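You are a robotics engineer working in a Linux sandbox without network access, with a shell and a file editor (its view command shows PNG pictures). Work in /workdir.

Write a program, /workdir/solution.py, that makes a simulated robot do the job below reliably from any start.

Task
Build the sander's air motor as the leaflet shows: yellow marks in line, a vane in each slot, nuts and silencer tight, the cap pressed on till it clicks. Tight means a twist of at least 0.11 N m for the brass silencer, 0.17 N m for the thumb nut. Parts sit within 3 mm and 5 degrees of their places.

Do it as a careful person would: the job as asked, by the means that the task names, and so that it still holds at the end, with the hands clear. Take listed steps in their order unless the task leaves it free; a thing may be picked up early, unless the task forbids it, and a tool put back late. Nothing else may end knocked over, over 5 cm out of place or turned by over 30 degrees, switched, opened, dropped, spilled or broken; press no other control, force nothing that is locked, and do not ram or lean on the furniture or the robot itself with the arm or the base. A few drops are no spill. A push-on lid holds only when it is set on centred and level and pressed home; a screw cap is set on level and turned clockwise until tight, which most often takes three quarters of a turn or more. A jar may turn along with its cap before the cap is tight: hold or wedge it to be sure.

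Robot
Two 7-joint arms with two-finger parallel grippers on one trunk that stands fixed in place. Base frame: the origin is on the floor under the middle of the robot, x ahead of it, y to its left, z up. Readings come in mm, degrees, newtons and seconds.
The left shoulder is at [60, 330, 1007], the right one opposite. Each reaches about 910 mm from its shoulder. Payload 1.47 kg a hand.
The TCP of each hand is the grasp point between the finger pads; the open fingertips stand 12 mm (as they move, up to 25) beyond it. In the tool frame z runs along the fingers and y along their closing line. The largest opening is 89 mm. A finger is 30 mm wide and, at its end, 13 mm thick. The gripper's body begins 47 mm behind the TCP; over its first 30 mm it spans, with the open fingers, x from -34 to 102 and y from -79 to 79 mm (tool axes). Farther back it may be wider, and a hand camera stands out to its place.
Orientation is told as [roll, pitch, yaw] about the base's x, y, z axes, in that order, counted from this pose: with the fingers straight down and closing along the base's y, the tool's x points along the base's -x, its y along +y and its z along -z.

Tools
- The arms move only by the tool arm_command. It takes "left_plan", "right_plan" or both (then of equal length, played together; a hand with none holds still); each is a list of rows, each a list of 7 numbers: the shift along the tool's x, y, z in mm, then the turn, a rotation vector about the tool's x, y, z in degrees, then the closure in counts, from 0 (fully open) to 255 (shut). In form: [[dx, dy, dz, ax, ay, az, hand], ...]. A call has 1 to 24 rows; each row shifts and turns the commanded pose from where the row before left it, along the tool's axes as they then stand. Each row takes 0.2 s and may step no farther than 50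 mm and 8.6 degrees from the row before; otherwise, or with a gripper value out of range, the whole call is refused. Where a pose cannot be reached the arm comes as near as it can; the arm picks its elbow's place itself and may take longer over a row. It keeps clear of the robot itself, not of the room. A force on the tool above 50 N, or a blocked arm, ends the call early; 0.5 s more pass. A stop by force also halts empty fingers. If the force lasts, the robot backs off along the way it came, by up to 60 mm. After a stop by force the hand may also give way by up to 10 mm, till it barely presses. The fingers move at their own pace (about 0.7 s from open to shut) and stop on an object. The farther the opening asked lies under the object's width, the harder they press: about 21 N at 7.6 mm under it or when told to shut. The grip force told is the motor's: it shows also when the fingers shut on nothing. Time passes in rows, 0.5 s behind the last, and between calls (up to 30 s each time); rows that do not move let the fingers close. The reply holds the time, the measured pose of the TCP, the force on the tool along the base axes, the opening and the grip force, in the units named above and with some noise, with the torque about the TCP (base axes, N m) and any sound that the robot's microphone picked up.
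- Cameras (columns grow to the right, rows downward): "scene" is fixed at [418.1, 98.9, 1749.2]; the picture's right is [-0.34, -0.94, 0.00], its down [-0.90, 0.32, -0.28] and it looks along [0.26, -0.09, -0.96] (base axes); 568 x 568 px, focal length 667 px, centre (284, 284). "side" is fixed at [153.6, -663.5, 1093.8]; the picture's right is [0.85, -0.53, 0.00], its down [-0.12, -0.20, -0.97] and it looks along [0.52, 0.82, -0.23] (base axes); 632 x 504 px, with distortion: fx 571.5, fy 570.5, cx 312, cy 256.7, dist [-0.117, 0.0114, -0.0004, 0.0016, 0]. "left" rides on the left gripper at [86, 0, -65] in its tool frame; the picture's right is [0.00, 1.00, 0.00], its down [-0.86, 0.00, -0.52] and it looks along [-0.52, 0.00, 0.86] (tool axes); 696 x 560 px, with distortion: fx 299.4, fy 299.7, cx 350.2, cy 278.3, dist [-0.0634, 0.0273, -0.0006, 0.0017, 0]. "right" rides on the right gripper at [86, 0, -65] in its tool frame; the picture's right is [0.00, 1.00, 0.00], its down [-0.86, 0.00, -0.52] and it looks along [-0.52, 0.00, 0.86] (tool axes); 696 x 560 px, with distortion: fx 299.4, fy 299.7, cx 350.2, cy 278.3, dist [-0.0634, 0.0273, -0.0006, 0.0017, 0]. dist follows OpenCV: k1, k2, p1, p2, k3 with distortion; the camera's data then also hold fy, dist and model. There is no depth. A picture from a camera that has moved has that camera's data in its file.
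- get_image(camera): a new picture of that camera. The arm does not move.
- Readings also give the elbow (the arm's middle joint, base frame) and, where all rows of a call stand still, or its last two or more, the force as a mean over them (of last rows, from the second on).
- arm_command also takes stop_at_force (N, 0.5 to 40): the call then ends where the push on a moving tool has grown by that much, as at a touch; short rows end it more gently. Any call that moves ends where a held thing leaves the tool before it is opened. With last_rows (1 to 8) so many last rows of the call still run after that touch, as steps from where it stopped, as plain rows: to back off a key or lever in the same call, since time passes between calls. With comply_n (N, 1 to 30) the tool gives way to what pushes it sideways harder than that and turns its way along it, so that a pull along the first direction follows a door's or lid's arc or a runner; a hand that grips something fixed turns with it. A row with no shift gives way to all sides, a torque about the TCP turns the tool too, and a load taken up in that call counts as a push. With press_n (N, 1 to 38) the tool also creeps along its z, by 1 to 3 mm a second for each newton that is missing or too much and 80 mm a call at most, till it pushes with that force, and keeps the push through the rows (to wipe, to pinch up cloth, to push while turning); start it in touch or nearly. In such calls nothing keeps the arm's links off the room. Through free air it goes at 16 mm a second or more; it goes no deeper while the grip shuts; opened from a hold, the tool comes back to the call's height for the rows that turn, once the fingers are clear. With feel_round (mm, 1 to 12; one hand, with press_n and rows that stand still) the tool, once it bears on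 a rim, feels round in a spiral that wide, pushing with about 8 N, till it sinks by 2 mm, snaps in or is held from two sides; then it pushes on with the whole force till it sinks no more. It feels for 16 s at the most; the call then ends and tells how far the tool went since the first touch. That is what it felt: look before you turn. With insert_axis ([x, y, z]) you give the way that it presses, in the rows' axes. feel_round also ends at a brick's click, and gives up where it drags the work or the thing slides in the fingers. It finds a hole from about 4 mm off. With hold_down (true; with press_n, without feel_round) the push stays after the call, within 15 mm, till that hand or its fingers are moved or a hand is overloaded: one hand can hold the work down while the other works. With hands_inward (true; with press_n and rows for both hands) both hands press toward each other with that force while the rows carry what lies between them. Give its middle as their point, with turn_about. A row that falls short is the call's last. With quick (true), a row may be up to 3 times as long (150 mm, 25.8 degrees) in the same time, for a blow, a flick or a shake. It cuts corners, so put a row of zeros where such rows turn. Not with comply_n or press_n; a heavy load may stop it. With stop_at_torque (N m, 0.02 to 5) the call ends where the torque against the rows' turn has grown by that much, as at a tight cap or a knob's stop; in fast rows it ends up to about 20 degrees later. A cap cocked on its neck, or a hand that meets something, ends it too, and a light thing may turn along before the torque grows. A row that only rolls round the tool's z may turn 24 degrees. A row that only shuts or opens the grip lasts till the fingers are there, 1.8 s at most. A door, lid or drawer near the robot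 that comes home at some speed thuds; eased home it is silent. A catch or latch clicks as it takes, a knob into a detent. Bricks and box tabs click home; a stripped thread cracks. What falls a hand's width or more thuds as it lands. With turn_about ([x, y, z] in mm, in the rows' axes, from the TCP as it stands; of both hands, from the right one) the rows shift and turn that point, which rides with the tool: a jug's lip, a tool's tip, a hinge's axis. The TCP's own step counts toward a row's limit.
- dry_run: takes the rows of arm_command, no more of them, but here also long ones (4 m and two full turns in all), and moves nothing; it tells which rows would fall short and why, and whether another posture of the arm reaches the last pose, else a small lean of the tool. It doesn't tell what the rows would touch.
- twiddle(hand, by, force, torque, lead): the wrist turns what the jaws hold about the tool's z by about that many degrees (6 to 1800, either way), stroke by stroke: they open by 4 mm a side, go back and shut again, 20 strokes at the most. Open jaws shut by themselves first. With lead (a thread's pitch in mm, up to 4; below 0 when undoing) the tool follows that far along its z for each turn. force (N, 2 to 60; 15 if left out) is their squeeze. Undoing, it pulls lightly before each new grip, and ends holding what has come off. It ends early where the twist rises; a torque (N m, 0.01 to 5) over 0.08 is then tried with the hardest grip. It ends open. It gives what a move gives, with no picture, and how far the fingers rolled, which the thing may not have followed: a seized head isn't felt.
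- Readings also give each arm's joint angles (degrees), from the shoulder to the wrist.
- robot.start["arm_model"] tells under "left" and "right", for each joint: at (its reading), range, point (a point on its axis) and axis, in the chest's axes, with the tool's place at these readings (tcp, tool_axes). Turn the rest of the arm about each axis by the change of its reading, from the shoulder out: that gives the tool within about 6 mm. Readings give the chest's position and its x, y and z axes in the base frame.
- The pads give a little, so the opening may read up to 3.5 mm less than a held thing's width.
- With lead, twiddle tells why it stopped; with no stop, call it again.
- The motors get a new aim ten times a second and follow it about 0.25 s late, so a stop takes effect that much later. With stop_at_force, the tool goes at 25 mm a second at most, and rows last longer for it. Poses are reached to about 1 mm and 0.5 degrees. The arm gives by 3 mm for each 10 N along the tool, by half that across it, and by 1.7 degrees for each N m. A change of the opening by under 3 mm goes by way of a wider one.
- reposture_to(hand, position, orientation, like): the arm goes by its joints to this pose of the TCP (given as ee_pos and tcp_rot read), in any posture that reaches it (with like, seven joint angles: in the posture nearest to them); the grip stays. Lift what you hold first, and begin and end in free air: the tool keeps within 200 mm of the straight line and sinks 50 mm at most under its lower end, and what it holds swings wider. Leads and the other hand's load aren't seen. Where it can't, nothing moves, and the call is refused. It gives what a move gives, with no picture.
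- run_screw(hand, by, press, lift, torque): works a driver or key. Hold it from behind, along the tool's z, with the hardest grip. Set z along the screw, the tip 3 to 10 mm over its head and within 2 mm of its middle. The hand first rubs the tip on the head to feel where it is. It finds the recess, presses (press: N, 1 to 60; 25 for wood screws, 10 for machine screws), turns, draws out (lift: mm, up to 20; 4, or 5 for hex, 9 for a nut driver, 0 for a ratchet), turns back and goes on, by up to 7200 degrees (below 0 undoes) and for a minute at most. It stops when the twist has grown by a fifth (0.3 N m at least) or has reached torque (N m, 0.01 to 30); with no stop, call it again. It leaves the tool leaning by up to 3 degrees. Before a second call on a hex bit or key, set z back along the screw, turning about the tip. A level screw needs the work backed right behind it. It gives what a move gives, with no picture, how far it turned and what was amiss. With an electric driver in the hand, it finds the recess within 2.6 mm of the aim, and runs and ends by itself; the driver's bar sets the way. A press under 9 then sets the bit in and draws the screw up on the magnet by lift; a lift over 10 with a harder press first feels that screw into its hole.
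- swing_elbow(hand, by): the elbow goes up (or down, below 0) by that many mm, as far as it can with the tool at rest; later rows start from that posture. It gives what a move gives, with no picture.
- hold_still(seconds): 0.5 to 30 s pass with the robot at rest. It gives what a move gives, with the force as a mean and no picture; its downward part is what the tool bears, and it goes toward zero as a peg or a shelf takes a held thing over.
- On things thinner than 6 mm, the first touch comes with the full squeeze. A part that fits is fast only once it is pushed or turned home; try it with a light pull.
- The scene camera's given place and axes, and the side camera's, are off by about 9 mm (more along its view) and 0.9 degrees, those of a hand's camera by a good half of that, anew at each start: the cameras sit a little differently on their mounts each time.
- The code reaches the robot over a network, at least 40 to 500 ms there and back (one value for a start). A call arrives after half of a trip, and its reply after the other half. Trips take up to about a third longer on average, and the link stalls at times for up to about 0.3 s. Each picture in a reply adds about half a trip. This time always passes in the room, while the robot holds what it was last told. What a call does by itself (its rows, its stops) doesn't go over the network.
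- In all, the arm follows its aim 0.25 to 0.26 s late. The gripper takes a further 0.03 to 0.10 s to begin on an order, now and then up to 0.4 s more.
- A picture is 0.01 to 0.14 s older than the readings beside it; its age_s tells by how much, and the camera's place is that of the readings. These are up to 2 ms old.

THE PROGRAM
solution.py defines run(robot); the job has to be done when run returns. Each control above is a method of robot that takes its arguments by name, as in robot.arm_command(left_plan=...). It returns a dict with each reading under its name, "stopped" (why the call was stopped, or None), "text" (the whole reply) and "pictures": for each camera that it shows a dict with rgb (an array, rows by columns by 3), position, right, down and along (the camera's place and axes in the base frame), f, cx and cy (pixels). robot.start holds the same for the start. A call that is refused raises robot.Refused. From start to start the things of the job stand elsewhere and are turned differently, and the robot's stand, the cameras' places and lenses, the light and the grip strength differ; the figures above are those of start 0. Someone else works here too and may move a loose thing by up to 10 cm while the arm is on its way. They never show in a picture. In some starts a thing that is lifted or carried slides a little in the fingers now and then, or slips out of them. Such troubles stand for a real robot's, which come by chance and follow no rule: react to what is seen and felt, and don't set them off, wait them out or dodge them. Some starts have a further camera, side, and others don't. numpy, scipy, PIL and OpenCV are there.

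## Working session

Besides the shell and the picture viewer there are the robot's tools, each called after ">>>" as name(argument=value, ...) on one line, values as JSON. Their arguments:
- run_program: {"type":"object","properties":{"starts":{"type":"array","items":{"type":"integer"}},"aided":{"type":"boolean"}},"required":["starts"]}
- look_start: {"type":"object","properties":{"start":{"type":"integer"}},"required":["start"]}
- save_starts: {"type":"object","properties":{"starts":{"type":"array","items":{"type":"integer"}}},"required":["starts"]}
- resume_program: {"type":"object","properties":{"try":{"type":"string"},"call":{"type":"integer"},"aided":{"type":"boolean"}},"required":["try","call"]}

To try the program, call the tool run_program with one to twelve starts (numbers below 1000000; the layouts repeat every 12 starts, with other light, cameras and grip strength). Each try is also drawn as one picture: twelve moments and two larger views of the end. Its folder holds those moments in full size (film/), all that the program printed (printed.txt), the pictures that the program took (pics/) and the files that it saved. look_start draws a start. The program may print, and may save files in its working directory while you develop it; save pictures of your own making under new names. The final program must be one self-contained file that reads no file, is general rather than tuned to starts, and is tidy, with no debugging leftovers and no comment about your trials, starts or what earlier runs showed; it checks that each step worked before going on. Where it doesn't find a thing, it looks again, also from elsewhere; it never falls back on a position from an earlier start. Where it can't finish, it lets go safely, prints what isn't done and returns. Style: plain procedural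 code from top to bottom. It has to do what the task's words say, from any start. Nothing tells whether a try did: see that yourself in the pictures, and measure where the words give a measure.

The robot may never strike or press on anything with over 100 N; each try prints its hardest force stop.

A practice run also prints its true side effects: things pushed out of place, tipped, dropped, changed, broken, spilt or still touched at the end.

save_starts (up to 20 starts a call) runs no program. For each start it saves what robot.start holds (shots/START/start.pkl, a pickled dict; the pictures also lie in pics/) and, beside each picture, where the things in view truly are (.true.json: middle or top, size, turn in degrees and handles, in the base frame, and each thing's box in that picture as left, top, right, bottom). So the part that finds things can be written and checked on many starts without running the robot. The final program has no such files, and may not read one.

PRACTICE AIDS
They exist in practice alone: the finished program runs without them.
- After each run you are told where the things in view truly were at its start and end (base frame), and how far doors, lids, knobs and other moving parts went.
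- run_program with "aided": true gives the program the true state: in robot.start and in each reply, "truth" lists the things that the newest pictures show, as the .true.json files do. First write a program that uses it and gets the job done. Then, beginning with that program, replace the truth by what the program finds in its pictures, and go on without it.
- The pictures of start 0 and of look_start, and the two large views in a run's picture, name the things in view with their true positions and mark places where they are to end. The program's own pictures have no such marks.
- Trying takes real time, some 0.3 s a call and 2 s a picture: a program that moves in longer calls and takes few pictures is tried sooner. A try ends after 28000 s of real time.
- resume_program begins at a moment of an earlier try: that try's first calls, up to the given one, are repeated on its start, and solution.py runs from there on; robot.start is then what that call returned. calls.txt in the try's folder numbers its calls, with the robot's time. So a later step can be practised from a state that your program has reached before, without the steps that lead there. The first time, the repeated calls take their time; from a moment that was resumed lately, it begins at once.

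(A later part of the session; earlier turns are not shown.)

```bash
cd /workdir; cat src/c_fit.py src/c_stray.py
```

```text
# ---------------------------------------------------------------- measuring things by their edges

# An edge sample is a row of twelve numbers: its place, its direction, the way out of the
# thing, and the colour weights that are higher inside than outside (zeros: any contrast).
DARK, BRIGHT, ANY = (-0.33, -0.33, -0.33), (0.33, 0.33, 0.33), (0, 0, 0)
RED, NOT_RED, BRASS = (1, -0.7, -0.3), (-1, 0.7, 0.3), (0.9, 0.1, -1)
BLUE, NOT_GREEN = (-0.4, -0.6, 1), (1.2, -1.4, 0.5)


def samples(places, along, out, colour):
    return np.hstack([np.broadcast_to(part, np.shape(places)) for part in (places, along, out, colour)])


def rim(points, normals, z, colour, eye=None, low=None):
    """A level edge. With an eye, the side facing it is left out or, with low, drawn at that height."""
    edges = samples(np.c_[points, np.full(len(points), z)], np.c_[normals[:, ::-1] * (-1, 1), 0 * points[:, 0]],
                    np.c_[normals, 0 * points[:, 0]], colour)
    if eye is None:
        return edges
    facing = ((eye[:2] - points) * normals).sum(1) > 0
    if low is None:
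        return edges[~facing]
    edges[facing, 2] = low
    return edges


def ring(radius, z, colour, centre=(0, 0), count=32, eye=None, low=None):
    return rim(circle(radius, centre, count), circle(1, count=count), z, colour, eye, low)


def oblong(half, z, colour, centre=(0, 0), corner=0.0, counts=(4, 4), eye=None, low=None):
    points, normals = [], []
    for axis in (0, 1):
        for sign in (1, -1):
            normal = sign * np.eye(2)[axis]
            for s in np.linspace(-1, 1, counts[axis]):
                points.append(normal * half + abs(normal[::-1]) * s * (half[1 - axis] - corner) + centre)
                normals.append(normal)
    return rim(np.array(points), np.array(normals), z, colour, eye, low)


def flanks(bottom, top, colour, eye, count=7):
    """The two outlines of a cone between two (radius, height) pairs."""
    slope = (top[0] - bottom[0]) / (top[1] - bottom[1])
    cosine = (bottom[0] + slope * (eye[2] - bottom[1])) / np.linalg.norm(eye[:2])
    edges = [np.zeros((0, 12))]
    for sign in (1, -1) if abs(cosine) < 0.55 else ():
        angle = np.arctan2(eye[1], eye[0]) + sign * np.arccos(cosine)
        out = np.array([np.cos(angle), np.sin(angle), 0])
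        a, b = (out * radius + (0, 0, z) for radius, z in (bottom, top))
        edges.append(samples(np.linspace(a, b, count), (b - a) / np.linalg.norm(b - a), out, colour))
    return np.vstack(edges)


def moved(frame, edges):
    turn = frame[:3, :3].T
    return np.hstack([carry(frame, edges[:, :3]), edges[:, 3:6] @ turn, edges[:, 6:9] @ turn, edges[:, 9:]])


def sight_at(edges, eye, z):
    """Where the lines of sight to edge samples cross the height z."""
    share = (z - edges[:, 2:3]) / (eye[2] - edges[:, 2:3])
    return edges[:, :2] + (eye[:2] - edges[:, :2]) * share


def prism(points, low, high, taper=1.0):
    return np.vstack([np.c_[points, np.full(len(points), low)], np.c_[points * taper, np.full(len(points), high)]])


# Each part as convex pieces.
SOLIDS = {
    "bearing": [prism(circle(16), 0, 10)],
    "rotor": [prism(circle(4.6), 0.5, 11), prism(circle(6), 11, 67), prism(circle(19.9), 22, 53.3)],
    "cylinder": [prism(flange()[0], 0, 32)],
    "vane": [prism(box(5.9, 1.7, count=2), 0, 31.2)],
    "plate": [prism(flange()[0], 0, 10), prism(circle(19.5), 10, 15)],
    "nut": [prism(circle(7.9), 0.3, 7), prism(circle(12.2), 7.5, 17.5)],
    "cap": [np.vstack([prism(circle(22.4), 0.5, 12), prism(circle(20.5), 0.5, 14)])],
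    "silencer": [prism(circle(5), 0, 7), prism(circle(11.4), 7.3, 17.7), prism(circle(9.8), 18, 41.5, 0.65)],
}
EDGE_COLOUR = {"bearing": NOT_GREEN, "rotor": NOT_GREEN, "cylinder": BLUE, "vane": RED, "plate": NOT_GREEN,
               "nut": BRASS, "cap": RED, "silencer": BRASS}

# The holes that tell a part's foot from its top: radius and height.
FOOT_HOLES = {"nut": (3.9, 0), "cap": (19.4, 0.2), "plate": (7.8, 0)}
TOP_HOLES = {"nut": (3.65, 18), "plate": (16.7, 14)}


def silhouette(kind, eye):
    """The edges of a part that show from an eye on any side of it, both in the part's frame."""
    axes = Rotation.align_vectors([np.vstack(SOLIDS[kind]).mean(0) - eye], [(0, 0, 1)])[0].as_matrix()

    def flat(points):
        local = (points - eye) @ axes
        return (200 * local[:, :2] / local[:, 2:]).astype(np.float32)

    hulls = [piece[cv2.convexHull(flat(piece), returnPoints=False)[:, 0]] for piece in SOLIDS[kind]]
    parts = []
    for hull in hulls:
        sides = np.roll(hull, -1, 0) - hull
        lengths = np.linalg.norm(sides, axis=1)
        ends = np.cumsum(lengths)
        marks = np.arange(0.7, ends[-1], max(1.6, ends[-1] / 60))
        side = np.searchsorted(ends, marks)
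        along = sides[side] / lengths[side, None]
        places = hull[side] + along * (marks - ends[side] + lengths[side])[:, None]
        out = np.cross(along, places - eye)
        out *= (np.sign((out * (places - hull.mean(0))).sum(1)) / np.linalg.norm(out, axis=1))[:, None]
        shown = [all(cv2.pointPolygonTest(flat(other), point.tolist(), True) < -0.5 for other in hulls if other is not hull)
                 for point in flat(places)]
        parts.append(samples(places, along, out, EDGE_COLOUR[kind])[shown])
    holes = FOOT_HOLES if axes[2, 2] > 0 else TOP_HOLES
    if kind in holes and abs(axes[2, 2]) > 0.35:
        parts.append(ring(*holes[kind], DARK, count=40, eye=eye))
    face = 0 if axes[2, 2] > 0 else 1
    if kind == "bearing" and abs(axes[2, 2]) > 0.35:
        parts += [ring(13.05, 0.1 + 9.8 * face, RED, count=60), ring(9.05, 0.1 + 9.8 * face, NOT_RED, count=40)]
    if kind == "cylinder":
        parts.append(ring(24.1, 32 * face, DARK, (2.7, 0)))
    return np.vstack(parts)


def outline(kind, eye):
    """The edges of a thing that show from an eye, both in the thing's frame."""
    if kind.startswith("fallen "):
        parts = [silhouette(kind.split()[1], eye)]
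    elif kind == "housing":
        base = [oblong((49.35, 107.2), -28.0, BRIGHT, (0, -26), 8, (20, 10), eye, -29.9)]
        base += [ring(2.0, -23.9, DARK, (x, y - 26), 8) for x in (-40.9, 40.9) for y in (-99, 99)]
        base = np.vstack(base)
        base = base[(abs(sight_at(base, eye, 0) - (0, -26)) > (35.5, 87.5)).any(1)]
        parts = [base, oblong((33.8, 85.8), -0.7, DARK, (0, -26), 12, (24, 12), eye),
                 ring(6.2, -0.5, DARK, (0, PORT_Y), 12),
                 oblong((2.2, 4.2), 0, BRASS, (-32, 0), 1, (4, 2), eye)]
    elif kind == "bearing":
        parts = [ring(13.05, 9.9, RED, count=40), ring(9.05, 9.9, NOT_RED)]
    elif kind in ("rotor", "slots"):
        slot = oblong((6.3, 2.3), 53.3, DARK, (13.65, 0), 1.3, (2, 5))[2:]
        slots = np.vstack([moved(upright((0, 0, 0), 72 * k), slot) for k in range(5)])
        shaft = [np.linalg.norm(sight_at(slots, eye, z), axis=1) for z in (57, 62, 68)]
        parts = [slots[np.min(shaft, 0) > 7]]
        if kind == "rotor":
            parts += [ring(19.95, 53.2, ANY, eye=eye, low=22.3), flanks((19.95, 26), (19.95, 50), ANY, eye)]
        else:
            parts.append(ring(19.95, 53.2, BRIGHT, count=40)[np.arange(40) % 8 > 0])
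    elif kind == "cylinder":
        parts = [rim(*flange(), 31.8, BLUE, eye, 1.0), ring(24.1, 31.9, DARK, (2.7, 0)),
                 oblong((2.9, 4.05), 32.1, BRASS, (-25.3, 0), 1, (3, 3), eye)]
        parts += [ring(4.2, 31.9, DARK, (0, y), 12) for y in STUD_Y]
    elif kind == "plate":
        parts = [rim(*flange(), 10.0, ANY, eye, 0.8), ring(16.7, 14.0, DARK, count=24, eye=eye)]
        parts += [ring(3.2, 10.0, DARK, (0, y), 12) for y in STUD_Y]
    elif kind == "nut":
        parts = [ring(12.0, 17.5, BRASS, eye=eye, low=7.0), ring(3.65, 18.0, DARK, count=12),
                 flanks((12.2, 8), (12.2, 16), BRASS, eye, 5)]
    elif kind == "cap":
        parts = [ring(22.3, 12.8, RED, count=48, eye=eye, low=1.2), flanks((22.4, 2), (22.4, 11), RED, eye, 4)]
    elif kind == "silencer":
        foot = ring(11.1, 7.5, BRASS, count=24)
        parts = [ring(6.5, 40.6, BRASS, count=20, eye=eye), flanks((8.7, 27), (6.7, 39), BRASS, eye),
                 foot[((eye - foot[:, :3]) * foot[:, 6:9]).sum(1) > 0], flanks((11.3, 9), (11.3, 16), BRASS, eye, 4)]
    else:
        corners = np.array([(5.8, 1.6), (-5.8, 1.6), (-5.8, -1.6), (5.8, -1.6)])
        across = np.array([eye[1], -eye[0]]) / np.linalg.norm(eye[:2])
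        parts = [oblong((5.8, 1.6), 31.2, RED, (0, 0), 0.7, (2, 6), eye)]
        for sign in (1, -1):
            corner = corners[(corners @ across * sign).argmax()]
            parts.append(samples(np.linspace([*corner, 14], [*corner, 29], 8), (0, 0, 1), [*across * sign, 0], RED))
    return np.vstack(parts)


def fingertip(opening):
    """How far the fingertips stand beyond the TCP."""
    return np.interp(opening, (0, 8, 19, 33, 47, 61, 75, 89), (24.5, 24.7, 25.3, 24.8, 23.4, 21.0, 17.0, 12.4))


def in_sight(view, points):
    """Which points lie in a view's picture, neither behind that hand nor where the view is blind."""
    places = pixels(view, points)
    shown = ((places > 5) & (places < np.array(view["image"].shape[1::-1]) - 6)).all(1)
    if "tool" in view:
        to_tool = inverse(view["tool"])
        eye, local = carry(to_tool, view["eye"][:3, 3]), carry(to_tool, points)
        x, y, z = np.moveaxis(eye + (local - eye) * np.linspace(0.3, 1, 30)[:, None, None], -1, 0)
        fingers = (abs(x) < 16) & (abs(abs(y) - view["opening"] / 2 - 9) < 10) & (z < fingertip(view["opening"]) + 1)
        shown &= ~(fingers | (abs(x) < 36) & (z < -45)).any(0)
    if "blind" in view:
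        (xs, ys), blind = view["blind"]
        x, y = sight_at(points, view["eye"][:3, 3], state["bench"]).T
        shown &= blind[np.searchsorted(xs[:-1], x), np.searchsorted(ys[:-1], y)] == 0
    return shown


def seen_edges(view, kind, frame):
    """A thing's visible edges in its own frame, with their places and outward normals in the picture."""
    edges = outline(kind, carry(inverse(frame), view["eye"][:3, 3]))
    edges = edges[in_sight(view, carry(frame, edges[:, :3]))]
    at = moved(frame, edges)
    places = pixels(view, at[:, :3])
    normals = (pixels(view, at[:, :3] + 0.05 * at[:, 3:6]) - places)[:, ::-1] * (1, -1)
    normals *= np.sign((normals * (pixels(view, at[:, :3] + 0.05 * at[:, 6:9]) - places)).sum(1))[:, None]
    return edges, places, normals / (np.linalg.norm(normals, axis=1)[:, None] + 1e-12)


def contrast(inside, outside, weights):
    """The step in colour across edge samples, as a share of the brightness there."""
    step = inside - outside
    size = np.where(weights.any(-1), (step * weights).sum(-1), 0.45 * np.linalg.norm(step, axis=-1))
    return size / (np.maximum(inside, outside).mean(-1) + 40)


def search(view, kind, frame, guesses):
    """Of several poses near a frame, the one whose edges show best."""
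    edges, _, normals = seen_edges(view, kind, frame)
    if len(edges) < 8:
        return frame
    soft = dict(view, image=cv2.GaussianBlur(view["image"], (0, 0), 1.0))
    guesses = np.array(guesses)
    places = pixels(view, edges[:, :3] @ guesses[:, :3, :3].transpose(0, 2, 1) + guesses[:, None, :3, 3])
    steps = contrast(colours(soft, places - 1.8 * normals), colours(soft, places + 1.8 * normals), edges[:, 9:])
    return guesses[np.tanh(steps / 0.15).sum(1).argmax()]


def match_edges(view, kind, frame, reach):
    """For each visible edge sample, the best edge within reach pixels across it."""
    edges, places, normals = seen_edges(view, kind, frame)
    if not len(edges):
        return edges[:, :3], places, normals, np.zeros(0, bool)
    offsets = np.arange(-reach - 1, reach + 1.01, 0.25)
    line = places[:, None] + offsets[:, None] * normals[:, None]
    sideways = (normals[:, ::-1] * (1, -1))[:, None]
    profile = sum(colours(view, line + s * sideways, cv2.INTER_CUBIC) for s in (-1, 0, 1)) / 3
    level = profile.mean((1, 2))[:, None] + 40
    steps = profile[:, :-6] - profile[:, 6:]
    weights = edges[:, None, 9:]
    steps = np.where(weights.any(-1), (steps * weights).sum(-1), 0.45 * np.linalg.norm(steps, axis=-1)) / level
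    offsets = offsets[3:-3]
    best = np.clip((steps * np.exp(-0.5 * (offsets / reach) ** 2)).argmax(1), 1, len(offsets) - 2)
    every = np.arange(len(best))
    for _ in range(4):
        best = np.clip(best + np.argmax([steps[every, best + k] for k in (-1, 0, 1)], 0) - 1, 1, len(offsets) - 2)
    before, peak, after = (steps[every, best + k] for k in (-1, 0, 1))
    shift = offsets[best] + 0.25 * np.clip((before - after) / (2 * (before - 2 * peak + after) - 1e-9), -1, 1)
    return edges[:, :3], places + normals * shift[:, None], normals, (peak >= np.maximum(before, after)) & (peak > 0.02)


def misfit(view, frame, matches):
    points, places, normals, good = matches
    return ((pixels(view, carry(frame, points)) - places) * normals).sum(1)[good]


def robust_step(errors_at, values, spread, scale):
    """One outlier-proof Gauss-Newton step; the values are held toward zero by their spread."""
    errors = errors_at(values)
    slopes = np.transpose([(errors_at(values + 1e-3 * unit) - errors) * 1e3 for unit in np.eye(len(values))])
    pull = 1 / np.asarray(spread, float) ** 2
    step = np.zeros(len(values))
    for _ in range(8):
        weighted = slopes.T / (1 + ((errors + slopes @ step) / scale) ** 2)
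        step = -np.linalg.solve(weighted @ slopes + np.diag(pull), weighted @ errors + pull * values)
    return values + step


def fit(views, kind, frame, spread, about=None, reaches=(5, 3, 2, 1.5)):
    """Refines a thing's pose on its edges. Spread tells how far it may shift along and turn about
    the axes of `about`. Gives the pose and, for each edge sample, whether it was found there."""
    about = frame if about is None else about
    rest = inverse(about) @ frame
    values = np.zeros(6)

    def placed(v):
        return about @ pose(v[:3], v[3:]) @ rest

    def errors(v):
        return np.concatenate([misfit(view, placed(v), found) for view, found in zip(views, matches)])

    for reach in reaches:
        matches = [match_edges(view, kind, placed(values), reach) for view in views]
        found = np.concatenate([match[3] for match in matches])
        if found.sum() < 8:
            return frame, np.zeros(1, bool)
        values = robust_step(errors, values, spread, max(0.4, reach / 4))
    found[np.flatnonzero(found)] = abs(errors(values)) < (0.8 if len(views) == 1 else 1.2)
    return placed(values), found


def shifts(frame, reach, step, yaws=(0,)):
    """Poses round a frame in the level plane."""
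    spun = [frame @ upright((0, 0, 0), yaw) for yaw in yaws]
    grid = np.arange(-reach, reach + step / 2, step)
    guesses = np.repeat(np.array(spun)[None], len(grid) ** 2, 0)
    guesses[..., :2, 3] += np.array([(x, y) for x in grid for y in grid])[:, None]
    return guesses.reshape(-1, 4, 4)



# ---------------------------------------------------------------- parts that have fallen

# The materials that each part shows, and the things that show each material.
LOOKS = {"bearing": ("reddish", "steel"), "rotor": ("steel",), "plate": ("steel",), "cylinder": ("blue",),
         "vane": ("brown",), "cap": ("red",), "nut": ("brass",), "silencer": ("brass",)}
SHOWN_BY = {
    "steel": ("bearing", "rotor", "plate", "housing", "vane block", "rotor block"), "blue": (),
    "reddish": ("bearing", "cap", "vane"), "red": ("bearing", "vane"),
    "brown": ("vane", "silencer", "cap", "bearing"), "brass": ("nut", "silencer", "vane"),
}

# The ways a part may lie, as turns from upright.
ON_FLANK = [turn_of(pose(turn=(0, 90, 0)) @ upright((0, 0, 0), yaw)) for yaw in (25.7, 180)]
RESTS = {
    "bearing": [(0, 0, 0), (0, 90, 0)], "rotor": [(0, 90, 0)], "cylinder": [(0, 0, 0), *ON_FLANK],
    "vane": [(0, 0, 0), (90, 0, 0), (0, 90, 0)], "plate": [(0, 0, 0), (180, 0, 0)],
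    "nut": [(0, 0, 0), (0, 54, 0), (0, 90, 0), (0, 180, 0)], "cap": [(0, 0, 0), (0, 90, 0), (0, 180, 0)],
    "silencer": [(0, 0, 0), (0, 101, 0)],
}
MIDDLE = {"bearing": 5, "rotor": 36.5, "cylinder": 16, "vane": 15.6, "plate": 6, "nut": 11, "cap": 7, "silencer": 22}
FIXTURES = {
    "housing": [prism(box(34, 86, (0, -26), 2), -28, 0), prism(box(49.5, 107.5, (0, -26), 2), -38, -27)]
               + [prism(circle(3, (0, y), 8), 0, STUD_TOP) for y in STUD_Y],
    "vane block": [prism(box(24, 100, count=2), 0, 20)], "rotor block": [prism(box(32, 60, count=2), 0, 32)],
}
MARKS = {"housing": [prism(box(3, 4.5, (-32, 0), 2), -28, 0)], "cylinder": [prism(box(4, 4.5, (-26, 0), 2), 0, 32)]}
LEAFLET = [np.array([(x, y, z) for x, half, z in ((-2, 212, 0), (56, 212, 90), (400, 420, 0)) for y in (half, -half)])]


def kind_of(name):
    return name.rstrip(" 12345")


def middle_of(kind, frame):
    return carry(frame, (0, 0, MIDDLE[kind]))


def lowest(kind, frame):
    return carry(frame, np.vstack(SOLIDS[kind]))[:, 2].min()


def floor_at(place):
    """The height of whatever is known to lie at a spot of the bench."""
    heights = [state["bench"]]
    for name, frame in state["things"].items():
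        for piece in {**SOLIDS, **FIXTURES}[kind_of(name)]:
            points = carry(frame, piece).astype(np.float32)
            if cv2.pointPolygonTest(cv2.convexHull(points[:, :2].copy()), place[:2].tolist(), False) > 0:
                heights.append(points[:, 2].max())
    return float(max(heights))


def cover(view, grid, pieces, frame):
    """The cells of a grid on the bench that convex pieces hide in a view."""
    xs, ys = grid
    mask = np.zeros((len(xs), len(ys)), np.uint8)
    for piece in pieces:
        cells = (sight_at(carry(frame, piece), view["eye"][:3, 3], state["bench"]) - (xs[0], ys[0])) / (xs[1] - xs[0])
        cv2.fillConvexPoly(mask, cv2.convexHull(np.rint(cells[:, ::-1].clip(-9999, 9999)).astype(np.int32)), 1)
    return mask


def grown(mask, cells):
    return cv2.dilate(mask, cv2.getStructuringElement(cv2.MORPH_ELLIPSE, (2 * int(cells) + 1,) * 2))


def patches(view, kind, grid, near):
    """The patches of a part's colour on the bench that no known thing accounts for, as (place, mask),
    large ones near a place first; and the mask of the cells where that colour tells nothing."""
    step = grid[0][1] - grid[0][0]
    maps = materials(from_above(view, *grid, state["bench"]))
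    known = printed = cover(view, grid, LEAFLET, state["leaflet"])
    areas = []
    for name, frame in state["things"].items():
        areas.append((kind_of(name), cover(view, grid, {**SOLIDS, **FIXTURES}[kind_of(name)], frame)))
        known, printed = known | areas[-1][1], printed | cover(view, grid, MARKS.get(name, []), frame)
    mask = np.zeros_like(known)
    for material in LOOKS[kind]:
        blind = grown(np.max([printed] + [area for shown, area in areas if shown in SHOWN_BY[material]], 0), 2.4)
        mask |= (maps[material] > 0.5) & (blind == 0)
    mask = cv2.morphologyEx(mask, cv2.MORPH_CLOSE, np.ones((3, 3), np.uint8))
    usual = np.prod(np.sort(np.ptp(np.vstack(SOLIDS[kind]), axis=0))[:2])
    found = []
    for contour in cv2.findContours(mask, cv2.RETR_EXTERNAL, cv2.CHAIN_APPROX_NONE)[0]:
        if not 0.2 * usual < cv2.contourArea(contour) * step ** 2 < 3000 + 6 * usual:
            continue
        patch = cv2.fillPoly(np.zeros_like(mask), [contour], 1)
        border = grown(patch, 12 / step) > grown(patch, 4 / step)
        if np.maximum(maps["mat"], known)[border].mean() > 0.45:
            rows, columns = np.nonzero(patch)
            found.append((np.array([grid[0][rows].mean(), grid[1][columns].mean(), state["bench"]]), patch))
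    return sorted(found, key=lambda item: (60 + np.linalg.norm((item[0] - near)[:2])) / np.sqrt(item[1].sum())), blind


def best_cover(sightings, kind, lying, place):
    """The place near a given one, and the yaw, at which a part that lies in some way best covers its patches."""
    options, cells = [], 30
    weights = [np.pad(2.0 * patch + (blind > patch) - 1, cells).astype(np.float32) for _, _, patch, blind in sightings]
    for yaw in range(0, 360, 10):
        scores = 0
        for (view, grid, _, _), weight in zip(sightings, weights):
            shape = cover(view, grid, SOLIDS[kind], upright(place, yaw) @ lying)
            left, top, wide, high = np.maximum(cv2.boundingRect(shape), (0, 0, 1, 1))
            scores = scores + cv2.matchTemplate(weight[top:top + high + 2 * cells, left:left + wide + 2 * cells],
                                                shape[top:top + high, left:left + wide].astype(np.float32), cv2.TM_CCORR)
        shift = np.argwhere(scores >= scores.max() - 0.02 * abs(scores.max())).mean(0) - cells
        options.append((scores.max(), np.r_[place[:2] + 0.6 * shift, place[2]], yaw))
    return max(options, key=lambda option: option[0])[1:]


def make_out(views, kind, near):
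    """The pose of a part that lies anyhow near a place, from views of it; None where they show none."""
    grid = [np.arange(c - 110, c + 110, 0.7) for c in near[:2]]
    matrix, vector = np.diag([0, 0, 0.005]), np.array([0, 0, 0.005 * state["bench"]])
    sightings, clear_views = [], []
    for view in views:
        found, blind = patches(view, kind, grid, near)
        clear_views.append(dict(view, blind=(grid, blind)) if LOOKS[kind] == ("steel",) else view)
        if found:
            ray = found[0][0] - view["eye"][:3, 3]
            across = np.eye(3) - np.outer(ray, ray) / (ray @ ray)
            matrix, vector = matrix + across, vector + across @ found[0][0]
            sightings.append((view, grid, found[0][1], blind))
    if not sightings:
        return None

    def overlap(frame):
        masks = [(cover(view, grid, SOLIDS[kind], frame), patch, blind) for view, grid, patch, blind in sightings]
        return np.mean([(shape & patch).sum() / ((shape > blind) | patch).sum() for shape, patch, blind in masks])

    centre, fits = np.linalg.solve(matrix, vector), []
    for rest in RESTS[kind]:
        lying = pose(turn=rest) @ pose((0, 0, -MIDDLE[kind]))
        starts = [(centre[2], (5, 5, 5, 5, 5, 8), 0.75)]
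        starts += [(floor - lowest(kind, lying), (5, 5, 0.1, 0.1, 0.1, 8), 1) for floor in {floor_at(centre), state["bench"]}]
        for z, spread, trust in starts:
            place = np.r_[np.linalg.solve(matrix[:2, :2], vector[:2] - matrix[:2, 2] * z), z]
            place, best = best_cover(sightings, kind, lying, place)
            for yaw in (best, best + 180):
                frame, found = fit(clear_views, "fallen " + kind, upright(place, yaw) @ lying, spread, pose(place),
                                   (8, 5, 3, 2, 1.5))
                doubtful = lowest(kind, frame) < state["bench"] - 1.2 or found.sum() < 30
                score = trust * (found.sum() - 0.4 * len(found)) * overlap(frame)
                fits.append((score - 999 * doubtful, found.mean() * (not doubtful), frame))
                print(f"    {kind} {rest} {trust} score {fits[-1][0]:.0f} iou {overlap(frame):.2f} share {found.mean():.2f} of {len(found)} tilt {tilt_of(frame):.0f} low {lowest(kind, frame):.1f}")  # dbg
    _, share, frame = max(fits, key=lambda item: item[0])
    if stands(frame) and abs(frame[2, 3] - floor_at(frame[:3, 3])) < 3:
        frame = upright((*frame[:2, 3], floor_at(frame[:3, 3])), yaw_of(frame))
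    return frame if share > SEEN else None
```

```bash
cd /workdir; cat src/d_move.py
```

```text
# ---------------------------------------------------------------- the arms

ARM_LENGTH = 640.0  # from shoulder to wrist, a little short of stretched


def command(name, **arguments):
    try:
        reply = getattr(state["robot"], name)(**arguments)
    except state["robot"].Refused as refusal:
        raise Mishap(f"the robot refused: {refusal}") from refusal
    if "time" in reply:
        state["reading"] = reply
        state["heard"] += str(reply.get("heard", ""))
    return reply


def tool(hand):
    """The measured pose of a hand."""
    result = pose(state["reading"][hand + "_ee_pos"])
    result[:3, :3] = Rotation.from_euler("xyz", state["reading"][hand + "_tcp_rot"], degrees=True).as_matrix()
    return result @ FINGERS_DOWN


def opening(hand):
    return state["reading"][hand + "_grip_width"]


def force(hand):
    return np.array(state["reading"][hand + "_contact_force"], float)


def joint(hand, number):
    return state["reading"][hand + "_joint angles"][number - 1]


def wrist_offset(hand, frame):
    """From the last joint to the shoulder, along each of the tool's axes."""
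    way = state["shoulder"][hand] - frame[..., :3, 3] + 247 * frame[..., :3, 2]
    return np.einsum("...i,...ij->j...", way, frame[..., :3, :3])


def stretch(hand, frame):
    """The distance from shoulder to wrist that a pose needs."""
    x, y, z = wrist_offset(hand, frame)
    return np.hypot(np.hypot(x, y) - 76, z)


def roll(hand, frame):
    """About how far the last joint stands from its lower end at a pose, from 0 to 360."""
    x, y, _ = wrist_offset(hand, frame)
    return SIDE[hand] * np.degrees(np.arctan2(y, x)) % 360


def droop(hand, frame):
    """The sine of the angle by which the hand hangs down from the forearm, with the elbow up."""
    fingers, length = frame[..., :3, 2], stretch(hand, frame)
    way = frame[..., :3, 3] - 247 * fingers - state["shoulder"][hand]
    far = np.linalg.norm(way[..., :2], axis=-1)
    dip = np.arccos(np.clip((351 ** 2 + length ** 2 - 298 ** 2) / (2 * 351 * length), -1, 1)) + np.radians(12.7)
    slope = np.arctan2(way[..., 2], far) - dip
    return np.sin(slope) * (fingers[..., :2] * way[..., :2]).sum(-1) / far - np.cos(slope) * fingers[..., 2]


def bearing_of(hand, frame):
    way = frame[..., :3, 3] - state["shoulder"][hand]
    return np.degrees(np.arctan2(way[..., 1], way[..., 0]))


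def within_reach(hand, frame):
    """The pose, drawn toward the shoulder as far as the arm needs."""
    frame = frame.copy()
    way = state["shoulder"][hand][:2] - frame[:2, 3]
    for _ in range(100):
        if stretch(hand, frame) <= ARM_LENGTH + 4:
            break
        frame[:2, 3] += 2 * way / np.linalg.norm(way)
    return frame


def hand_pose(place, yaw, lean=(0, 0, 0)):
    return pose(place, lean) @ upright((0, 0, 0), yaw) @ FINGERS_DOWN


def yaw_and_lean(frame):
    level = frame @ FINGERS_DOWN
    yaw = yaw_of(level)
    return yaw, turn_of(level @ upright((0, 0, 0), -yaw))


def line(hand, start, goal, step, turns=0):
    """Poses from start to goal, no farther apart than a row may be."""
    (yaw, lean), (end_yaw, end_lean) = yaw_and_lean(start), yaw_and_lean(goal)
    swing = wrap(end_yaw - yaw) + 360 * turns
    angle = np.hypot(swing, np.linalg.norm(end_lean - lean))
    count = int(np.ceil(max(np.linalg.norm(goal[:3, 3] - start[:3, 3]) / step, angle / 7.8, 1e-6)))
    return [within_reach(hand, hand_pose(start[:3, 3] + s * (goal[:3, 3] - start[:3, 3]), yaw + s * swing,
                                         lean + s * (end_lean - lean))) for s in np.arange(1, count + 1) / count]


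def resume_aim(hand):
    """Takes up the commanded pose anew, from the measured one and the arm's give."""
    frame = tool(hand)
    push = force(hand) @ frame[:3, :3]
    state["aim"][hand] = frame @ pose(-push * (0.15, 0.15, 0.3) * (np.linalg.norm(push) > 2.5))


def beyond(error, scatter):
    """The part of an error that is worth correcting, given the arm's scatter."""
    return error * max(0.2, 1 - scatter / (np.linalg.norm(error) + 1e-9))


def follow(hand, poses, **options):
    """Plays poses as rows, split where they lie too far apart. Tells why that was stopped, or None."""
    path = [state["aim"][hand]]
    for frame in poses:
        start = path[-1]
        step = inverse(start) @ frame
        count = int(max(np.linalg.norm(step[:3, 3]) / 48, np.linalg.norm(turn_of(step)) / 8.4)) + 1
        path += [start @ pose(s * step[:3, 3], s * turn_of(step)) for s in np.arange(1, count + 1) / count]
    for first in range(1, len(path), 24):
        rows = []
        for frame in path[first:first + 24]:
            step = inverse(state["aim"][hand]) @ frame
            rows.append([*map(float, step[:3, 3]), *map(float, turn_of(step)), state["closure"][hand]])
            state["aim"][hand] = frame
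        stopped = command("arm_command", **{hand + "_plan": rows}, **options)["stopped"]
        if stopped or "press_n" in options:
            resume_aim(hand)
            return stopped
    if np.linalg.norm(force(hand)) < 2.5:
        miss = inverse(state["aim"][hand]) @ tool(hand)
        state["aim"][hand] = state["aim"][hand] @ pose(beyond(miss[:3, 3], 1.0), beyond(turn_of(miss), 0.5))
    return None


def move(hand, goal, step=20.0, **options):
    """A straight move that turns the hand the short way."""
    return follow(hand, line(hand, state["aim"][hand], goal, step), **options)


def arrived(hand, goal):
    miss = inverse(goal) @ tool(hand)
    return np.linalg.norm(miss[:3, 3]) < 5 and np.linalg.norm(turn_of(miss)) < 2.5


def descend(hand, goal, step, limit):
    """A move straight down that ends at a touch. Tells whether it did."""
    stopped = move(hand, goal, step, stop_at_force=limit)
    if stopped and gap(tool(hand), goal) < 2:
        state["aim"][hand] = raised(goal, state["aim"][hand][2, 3] - goal[2, 3])
    return bool(stopped)


def lift(hand, height):
    move(hand, raised(state["aim"][hand], height), 10)


def ask_opening(hand, width):
    """Sets the opening that the fingers go to during the next rows."""
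    state["closure"][hand] = int(np.clip(round((88.9 - width) / 0.35), 0, 255))


def set_fingers(hand, width):
    """Opens or shuts the fingers to a width, and waits for them."""
    ask_opening(hand, width)
    follow(hand, [state["aim"][hand]])


def hand_points(width):
    """Points on the fingers, the gripper's body and its camera, in the tool's frame."""
    tip, half = fingertip(width), width / 2
    levels = [(tip - back, 15, half, half + 13 + back / 6) for back in (0, 4, 8, 12, 16, 24, 32)]
    levels += [(tip - 50, 17, half, half + 30), (-47, 34, 0, half + 36), (-77, 34, 0, 79)]
    points = [(x, sign * y, z) for z, wide, inner, outer in levels for x in np.linspace(-wide, wide, 5)
              for y in np.linspace(inner, outer, 3) for sign in (1, -1)]
    points += [(x, y, z) for x in (50, 70, 86, 104) for y in (-22, 0, 22) for z in (-47, -80)]
    for radius, z in ((50, -80), (50, -100), (50, -125), (50, -155), (55, -200), (75, -247)):
        points += [(x, y, z) for x, y in circle(radius, count=18)]
    return np.array(points)


def holding(hand):
    """Tells whether the fingers still stand as wide as the part that they took."""
    return abs(opening(hand) - state["held"][hand]["width"] + 0.5) < 2.8


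def check_hold(hand):
    if hand in state["held"] and not holding(hand):
        raise Mishap(f"the {kind_of(state['held'][hand]['name'])} slipped in the fingers")


def route(hand, goal):
    """Poses that lead up, across above everything on the bench, and down to a goal."""
    start, points = state["aim"][hand], hand_points(20)
    if hand in state["held"]:
        held = state["held"][hand]
        points = np.vstack([points, carry(held["pose"], np.vstack(SOLIDS[kind_of(held["name"])]))])

    def above(frame):
        return within_reach(hand, raised(frame, max(0, state["bench"] + 122 - carry(frame, points)[:, 2].min())))

    def wound(frame, about):
        return about + wrap(SIDE[hand] * (yaw_and_lean(frame)[0] - bearing_of(hand, frame)) - about)

    winding = wound(goal, roll(hand, goal)) - wound(start, 180 + joint(hand, 7))
    swing = SIDE[hand] * winding + wrap(bearing_of(hand, goal) - bearing_of(hand, start))
    turns = round((swing - wrap(yaw_and_lean(goal)[0] - yaw_and_lean(start)[0])) / 360)
    if not turns and gap(start, goal) < 12 and np.linalg.norm(turn_of(inverse(start) @ goal)) < 12:
        return line(hand, start, goal, 15)
    across = [above(frame) for frame in line(hand, above(start), above(goal), 40, turns)]
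    return line(hand, start, above(start), 22) + across + line(hand, above(goal), goal, 22)


def unwind(hand):
    """Brings an arm that has wound itself up back into its usual posture, high over the bench."""
    home = hand_pose((530, SIDE[hand] * 330, state["bench"] + 290), 180)
    follow(hand, route(hand, home))
    command("swing_elbow", hand=hand, by=250)
    with contextlib.suppress(Mishap):
        command("reposture_to", hand=hand, position=home[:3, 3].tolist(), orientation=[0, 0, 180], like=[0, 0, 0, 116, 0, 64, 0])
    print("  unwound", state["reading"][hand + "_joint angles"])  # dbg
    resume_aim(hand)


def travel(hand, goal, width=None):
    """Goes to a pose by way of free air, with the elbow up. A pose that the arm fails to get to
    is not planned again."""
    if width is not None:
        ask_opening(hand, width)
    goal = within_reach(hand, goal)
    for attempt in range(3):
        if abs(joint(hand, 3)) > 50:
            print("  swing elbow", state["reading"][hand + "_joint angles"], end=" ")  # dbg
            command("swing_elbow", hand=hand, by=250)
            print("  ->", state["reading"][hand + "_joint angles"], (inverse(state["aim"][hand]) @ tool(hand))[:3, 3])  # dbg
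            resume_aim(hand)
        if abs(joint(hand, 3)) > 80 or attempt == 2:
            print("  unwind")  # dbg
            unwind(hand)
        stopped = follow(hand, route(hand, goal))
        check_hold(hand)
        if arrived(hand, goal):
            return
        print("  fell short", attempt, stopped, (inverse(goal) @ tool(hand))[:3, 3], turn_of(inverse(goal) @ tool(hand)), state["reading"][hand + "_joint angles"])  # dbg
        resume_aim(hand)
        if stopped and "left the tool" not in stopped:
            break
    state["barred"][hand].append(goal)
    raise Mishap(f"the {hand} arm did not get to its goal")


def park(hand):
    """Takes a hand out of the other one's way and out of the overhead camera's."""
    goal = hand_pose((400, SIDE[hand] * 470, 1000), SIDE[hand] * 120)
    if gap(state["aim"][hand], goal) > 20:
        travel(hand, goal)


# ---------------------------------------------------------------- the cameras

def make_view(camera, picture):
    view = dict(picture, eye=camera_pose(picture), image=picture["rgb"] * state["gains"][camera])
    if camera in HANDS:
        view["tool"] = view["eye"] @ inverse(state["told mount"][camera])
        view["hand"], view["opening"] = camera, opening(camera)
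    view["eye"] = view["eye"] @ state["mount error"][camera]
    return view


def look(camera):
    return make_view(camera, command("get_image", camera=camera)["pictures"][camera])


def begin(robot):
    start = robot.start
    state.update(robot=robot, reading=start, bench=BENCH_Z, gains={}, housing={}, things={}, held={}, heard="",
                 taken=set(), missed=set(), strayed={}, barred={hand: [] for hand in HANDS}, closure=dict.fromkeys(HANDS, 0))
    state["mount error"] = {camera: np.eye(4) for camera in start["pictures"]}
    state["aim"] = {hand: tool(hand) for hand in HANDS}
    state["told mount"] = {hand: inverse(tool(hand)) @ camera_pose(start["pictures"][hand]) for hand in HANDS}
    state["shoulder"] = {hand: np.add(start["chest position"], start["arm_model"][hand]["point"][0]) for hand in HANDS}
    for camera, picture in start["pictures"].items():
        view = dict(picture, eye=camera_pose(picture), image=picture["rgb"].astype(np.float32))
        state["gains"][camera] = white_balance(view)


def calibrate(hand, guess):
    """Looks at the fixed housing from all sides, to find it and to find how this hand's camera sits."""
    park(OTHER[hand])
    middle = carry(guess, (0, -26, 0))
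    ahead = bearing_of(hand, pose(middle))
    views, matches = [], []
    for turned, tilt in ((300, 8), (230, 22), (160, 8), (90, 20), (25, 12)):
        lean = tilt * np.array([np.sin(np.radians(ahead)), -np.cos(np.radians(ahead)), 0])
        goal = hand_pose(middle + (0, 0, 105), ahead + SIDE[hand] * turned, lean)
        goal[:3, 3] -= 25 * goal[:3, 0] + 30 * goal[:3, 2] * (1, 1, 0)
        travel(hand, goal, 89)
        view = look(hand)
        rough = search(view, "housing", guess, shifts(guess, 36, 2.0, (-2, 0, 2)))
        guesses = np.vstack([shifts(raised(rough, z), 12, 1.5) for z in range(-18, 19, 3)])
        rough = search(view, "housing", rough, guesses)
        found, seen = fit([view], "housing", rough, (5, 5, 5, 1, 1, 3), reaches=(7, 5, 3, 2))
        print("cal", hand, found[:3, 3].round(1), round(seen.mean(), 2))  # dbg
        if seen.mean() > 0.5:
            views.append(view)
            matches.append(match_edges(view, "housing", found, 2))
    if len(views) < 3:
        raise Mishap("the housing could not be measured")

    def mounted(view, v):
        return dict(view, eye=view["eye"] @ pose(v[:3], v[3:6]))

    def housing(v):
        return guess @ pose(v[6:9], v[9:])

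    def errors(v):
        return np.concatenate([misfit(mounted(view, v), housing(v), m) for view, m in zip(views, matches)])

    values = np.zeros(12)
    for scale in (30, 5, 1, 0.5):
        values = robust_step(errors, values, (10, 10, 10, 1, 1, 1, 30, 30, 10, 0.02, 0.02, 5), scale)
    state["things"]["housing"] = state["housing"][hand] = housing(values)
    felt = press((0, -72, 0), hands=[hand])
    guess = raised(housing(values), felt)
    values[6:] = 0
    for scale in (2, 0.5, 0.4, 0.4):
        if scale < 0.5:
            matches = [match_edges(mounted(view, values), "housing", housing(values), 2) for view in views]
        values = robust_step(errors, values, (10, 10, 10, 1, 1, 1, 5, 5, 0.01, 0.01, 0.01, 5), scale)
    print("calibrated", hand, values.round(2), housing(values)[:3, 3].round(2), np.median(abs(errors(values))).round(3))  # dbg
    if np.median(abs(errors(values))) > 0.6 or abs(felt) > 4:
        raise Mishap(f"the {hand} hand's camera could not be calibrated")
    state["mount error"][hand] = state["mount error"][hand] @ pose(values[:3], values[3:6])
    state["housing"][hand] = upright(housing(values)[:3, 3], yaw_of(housing(values)))
```

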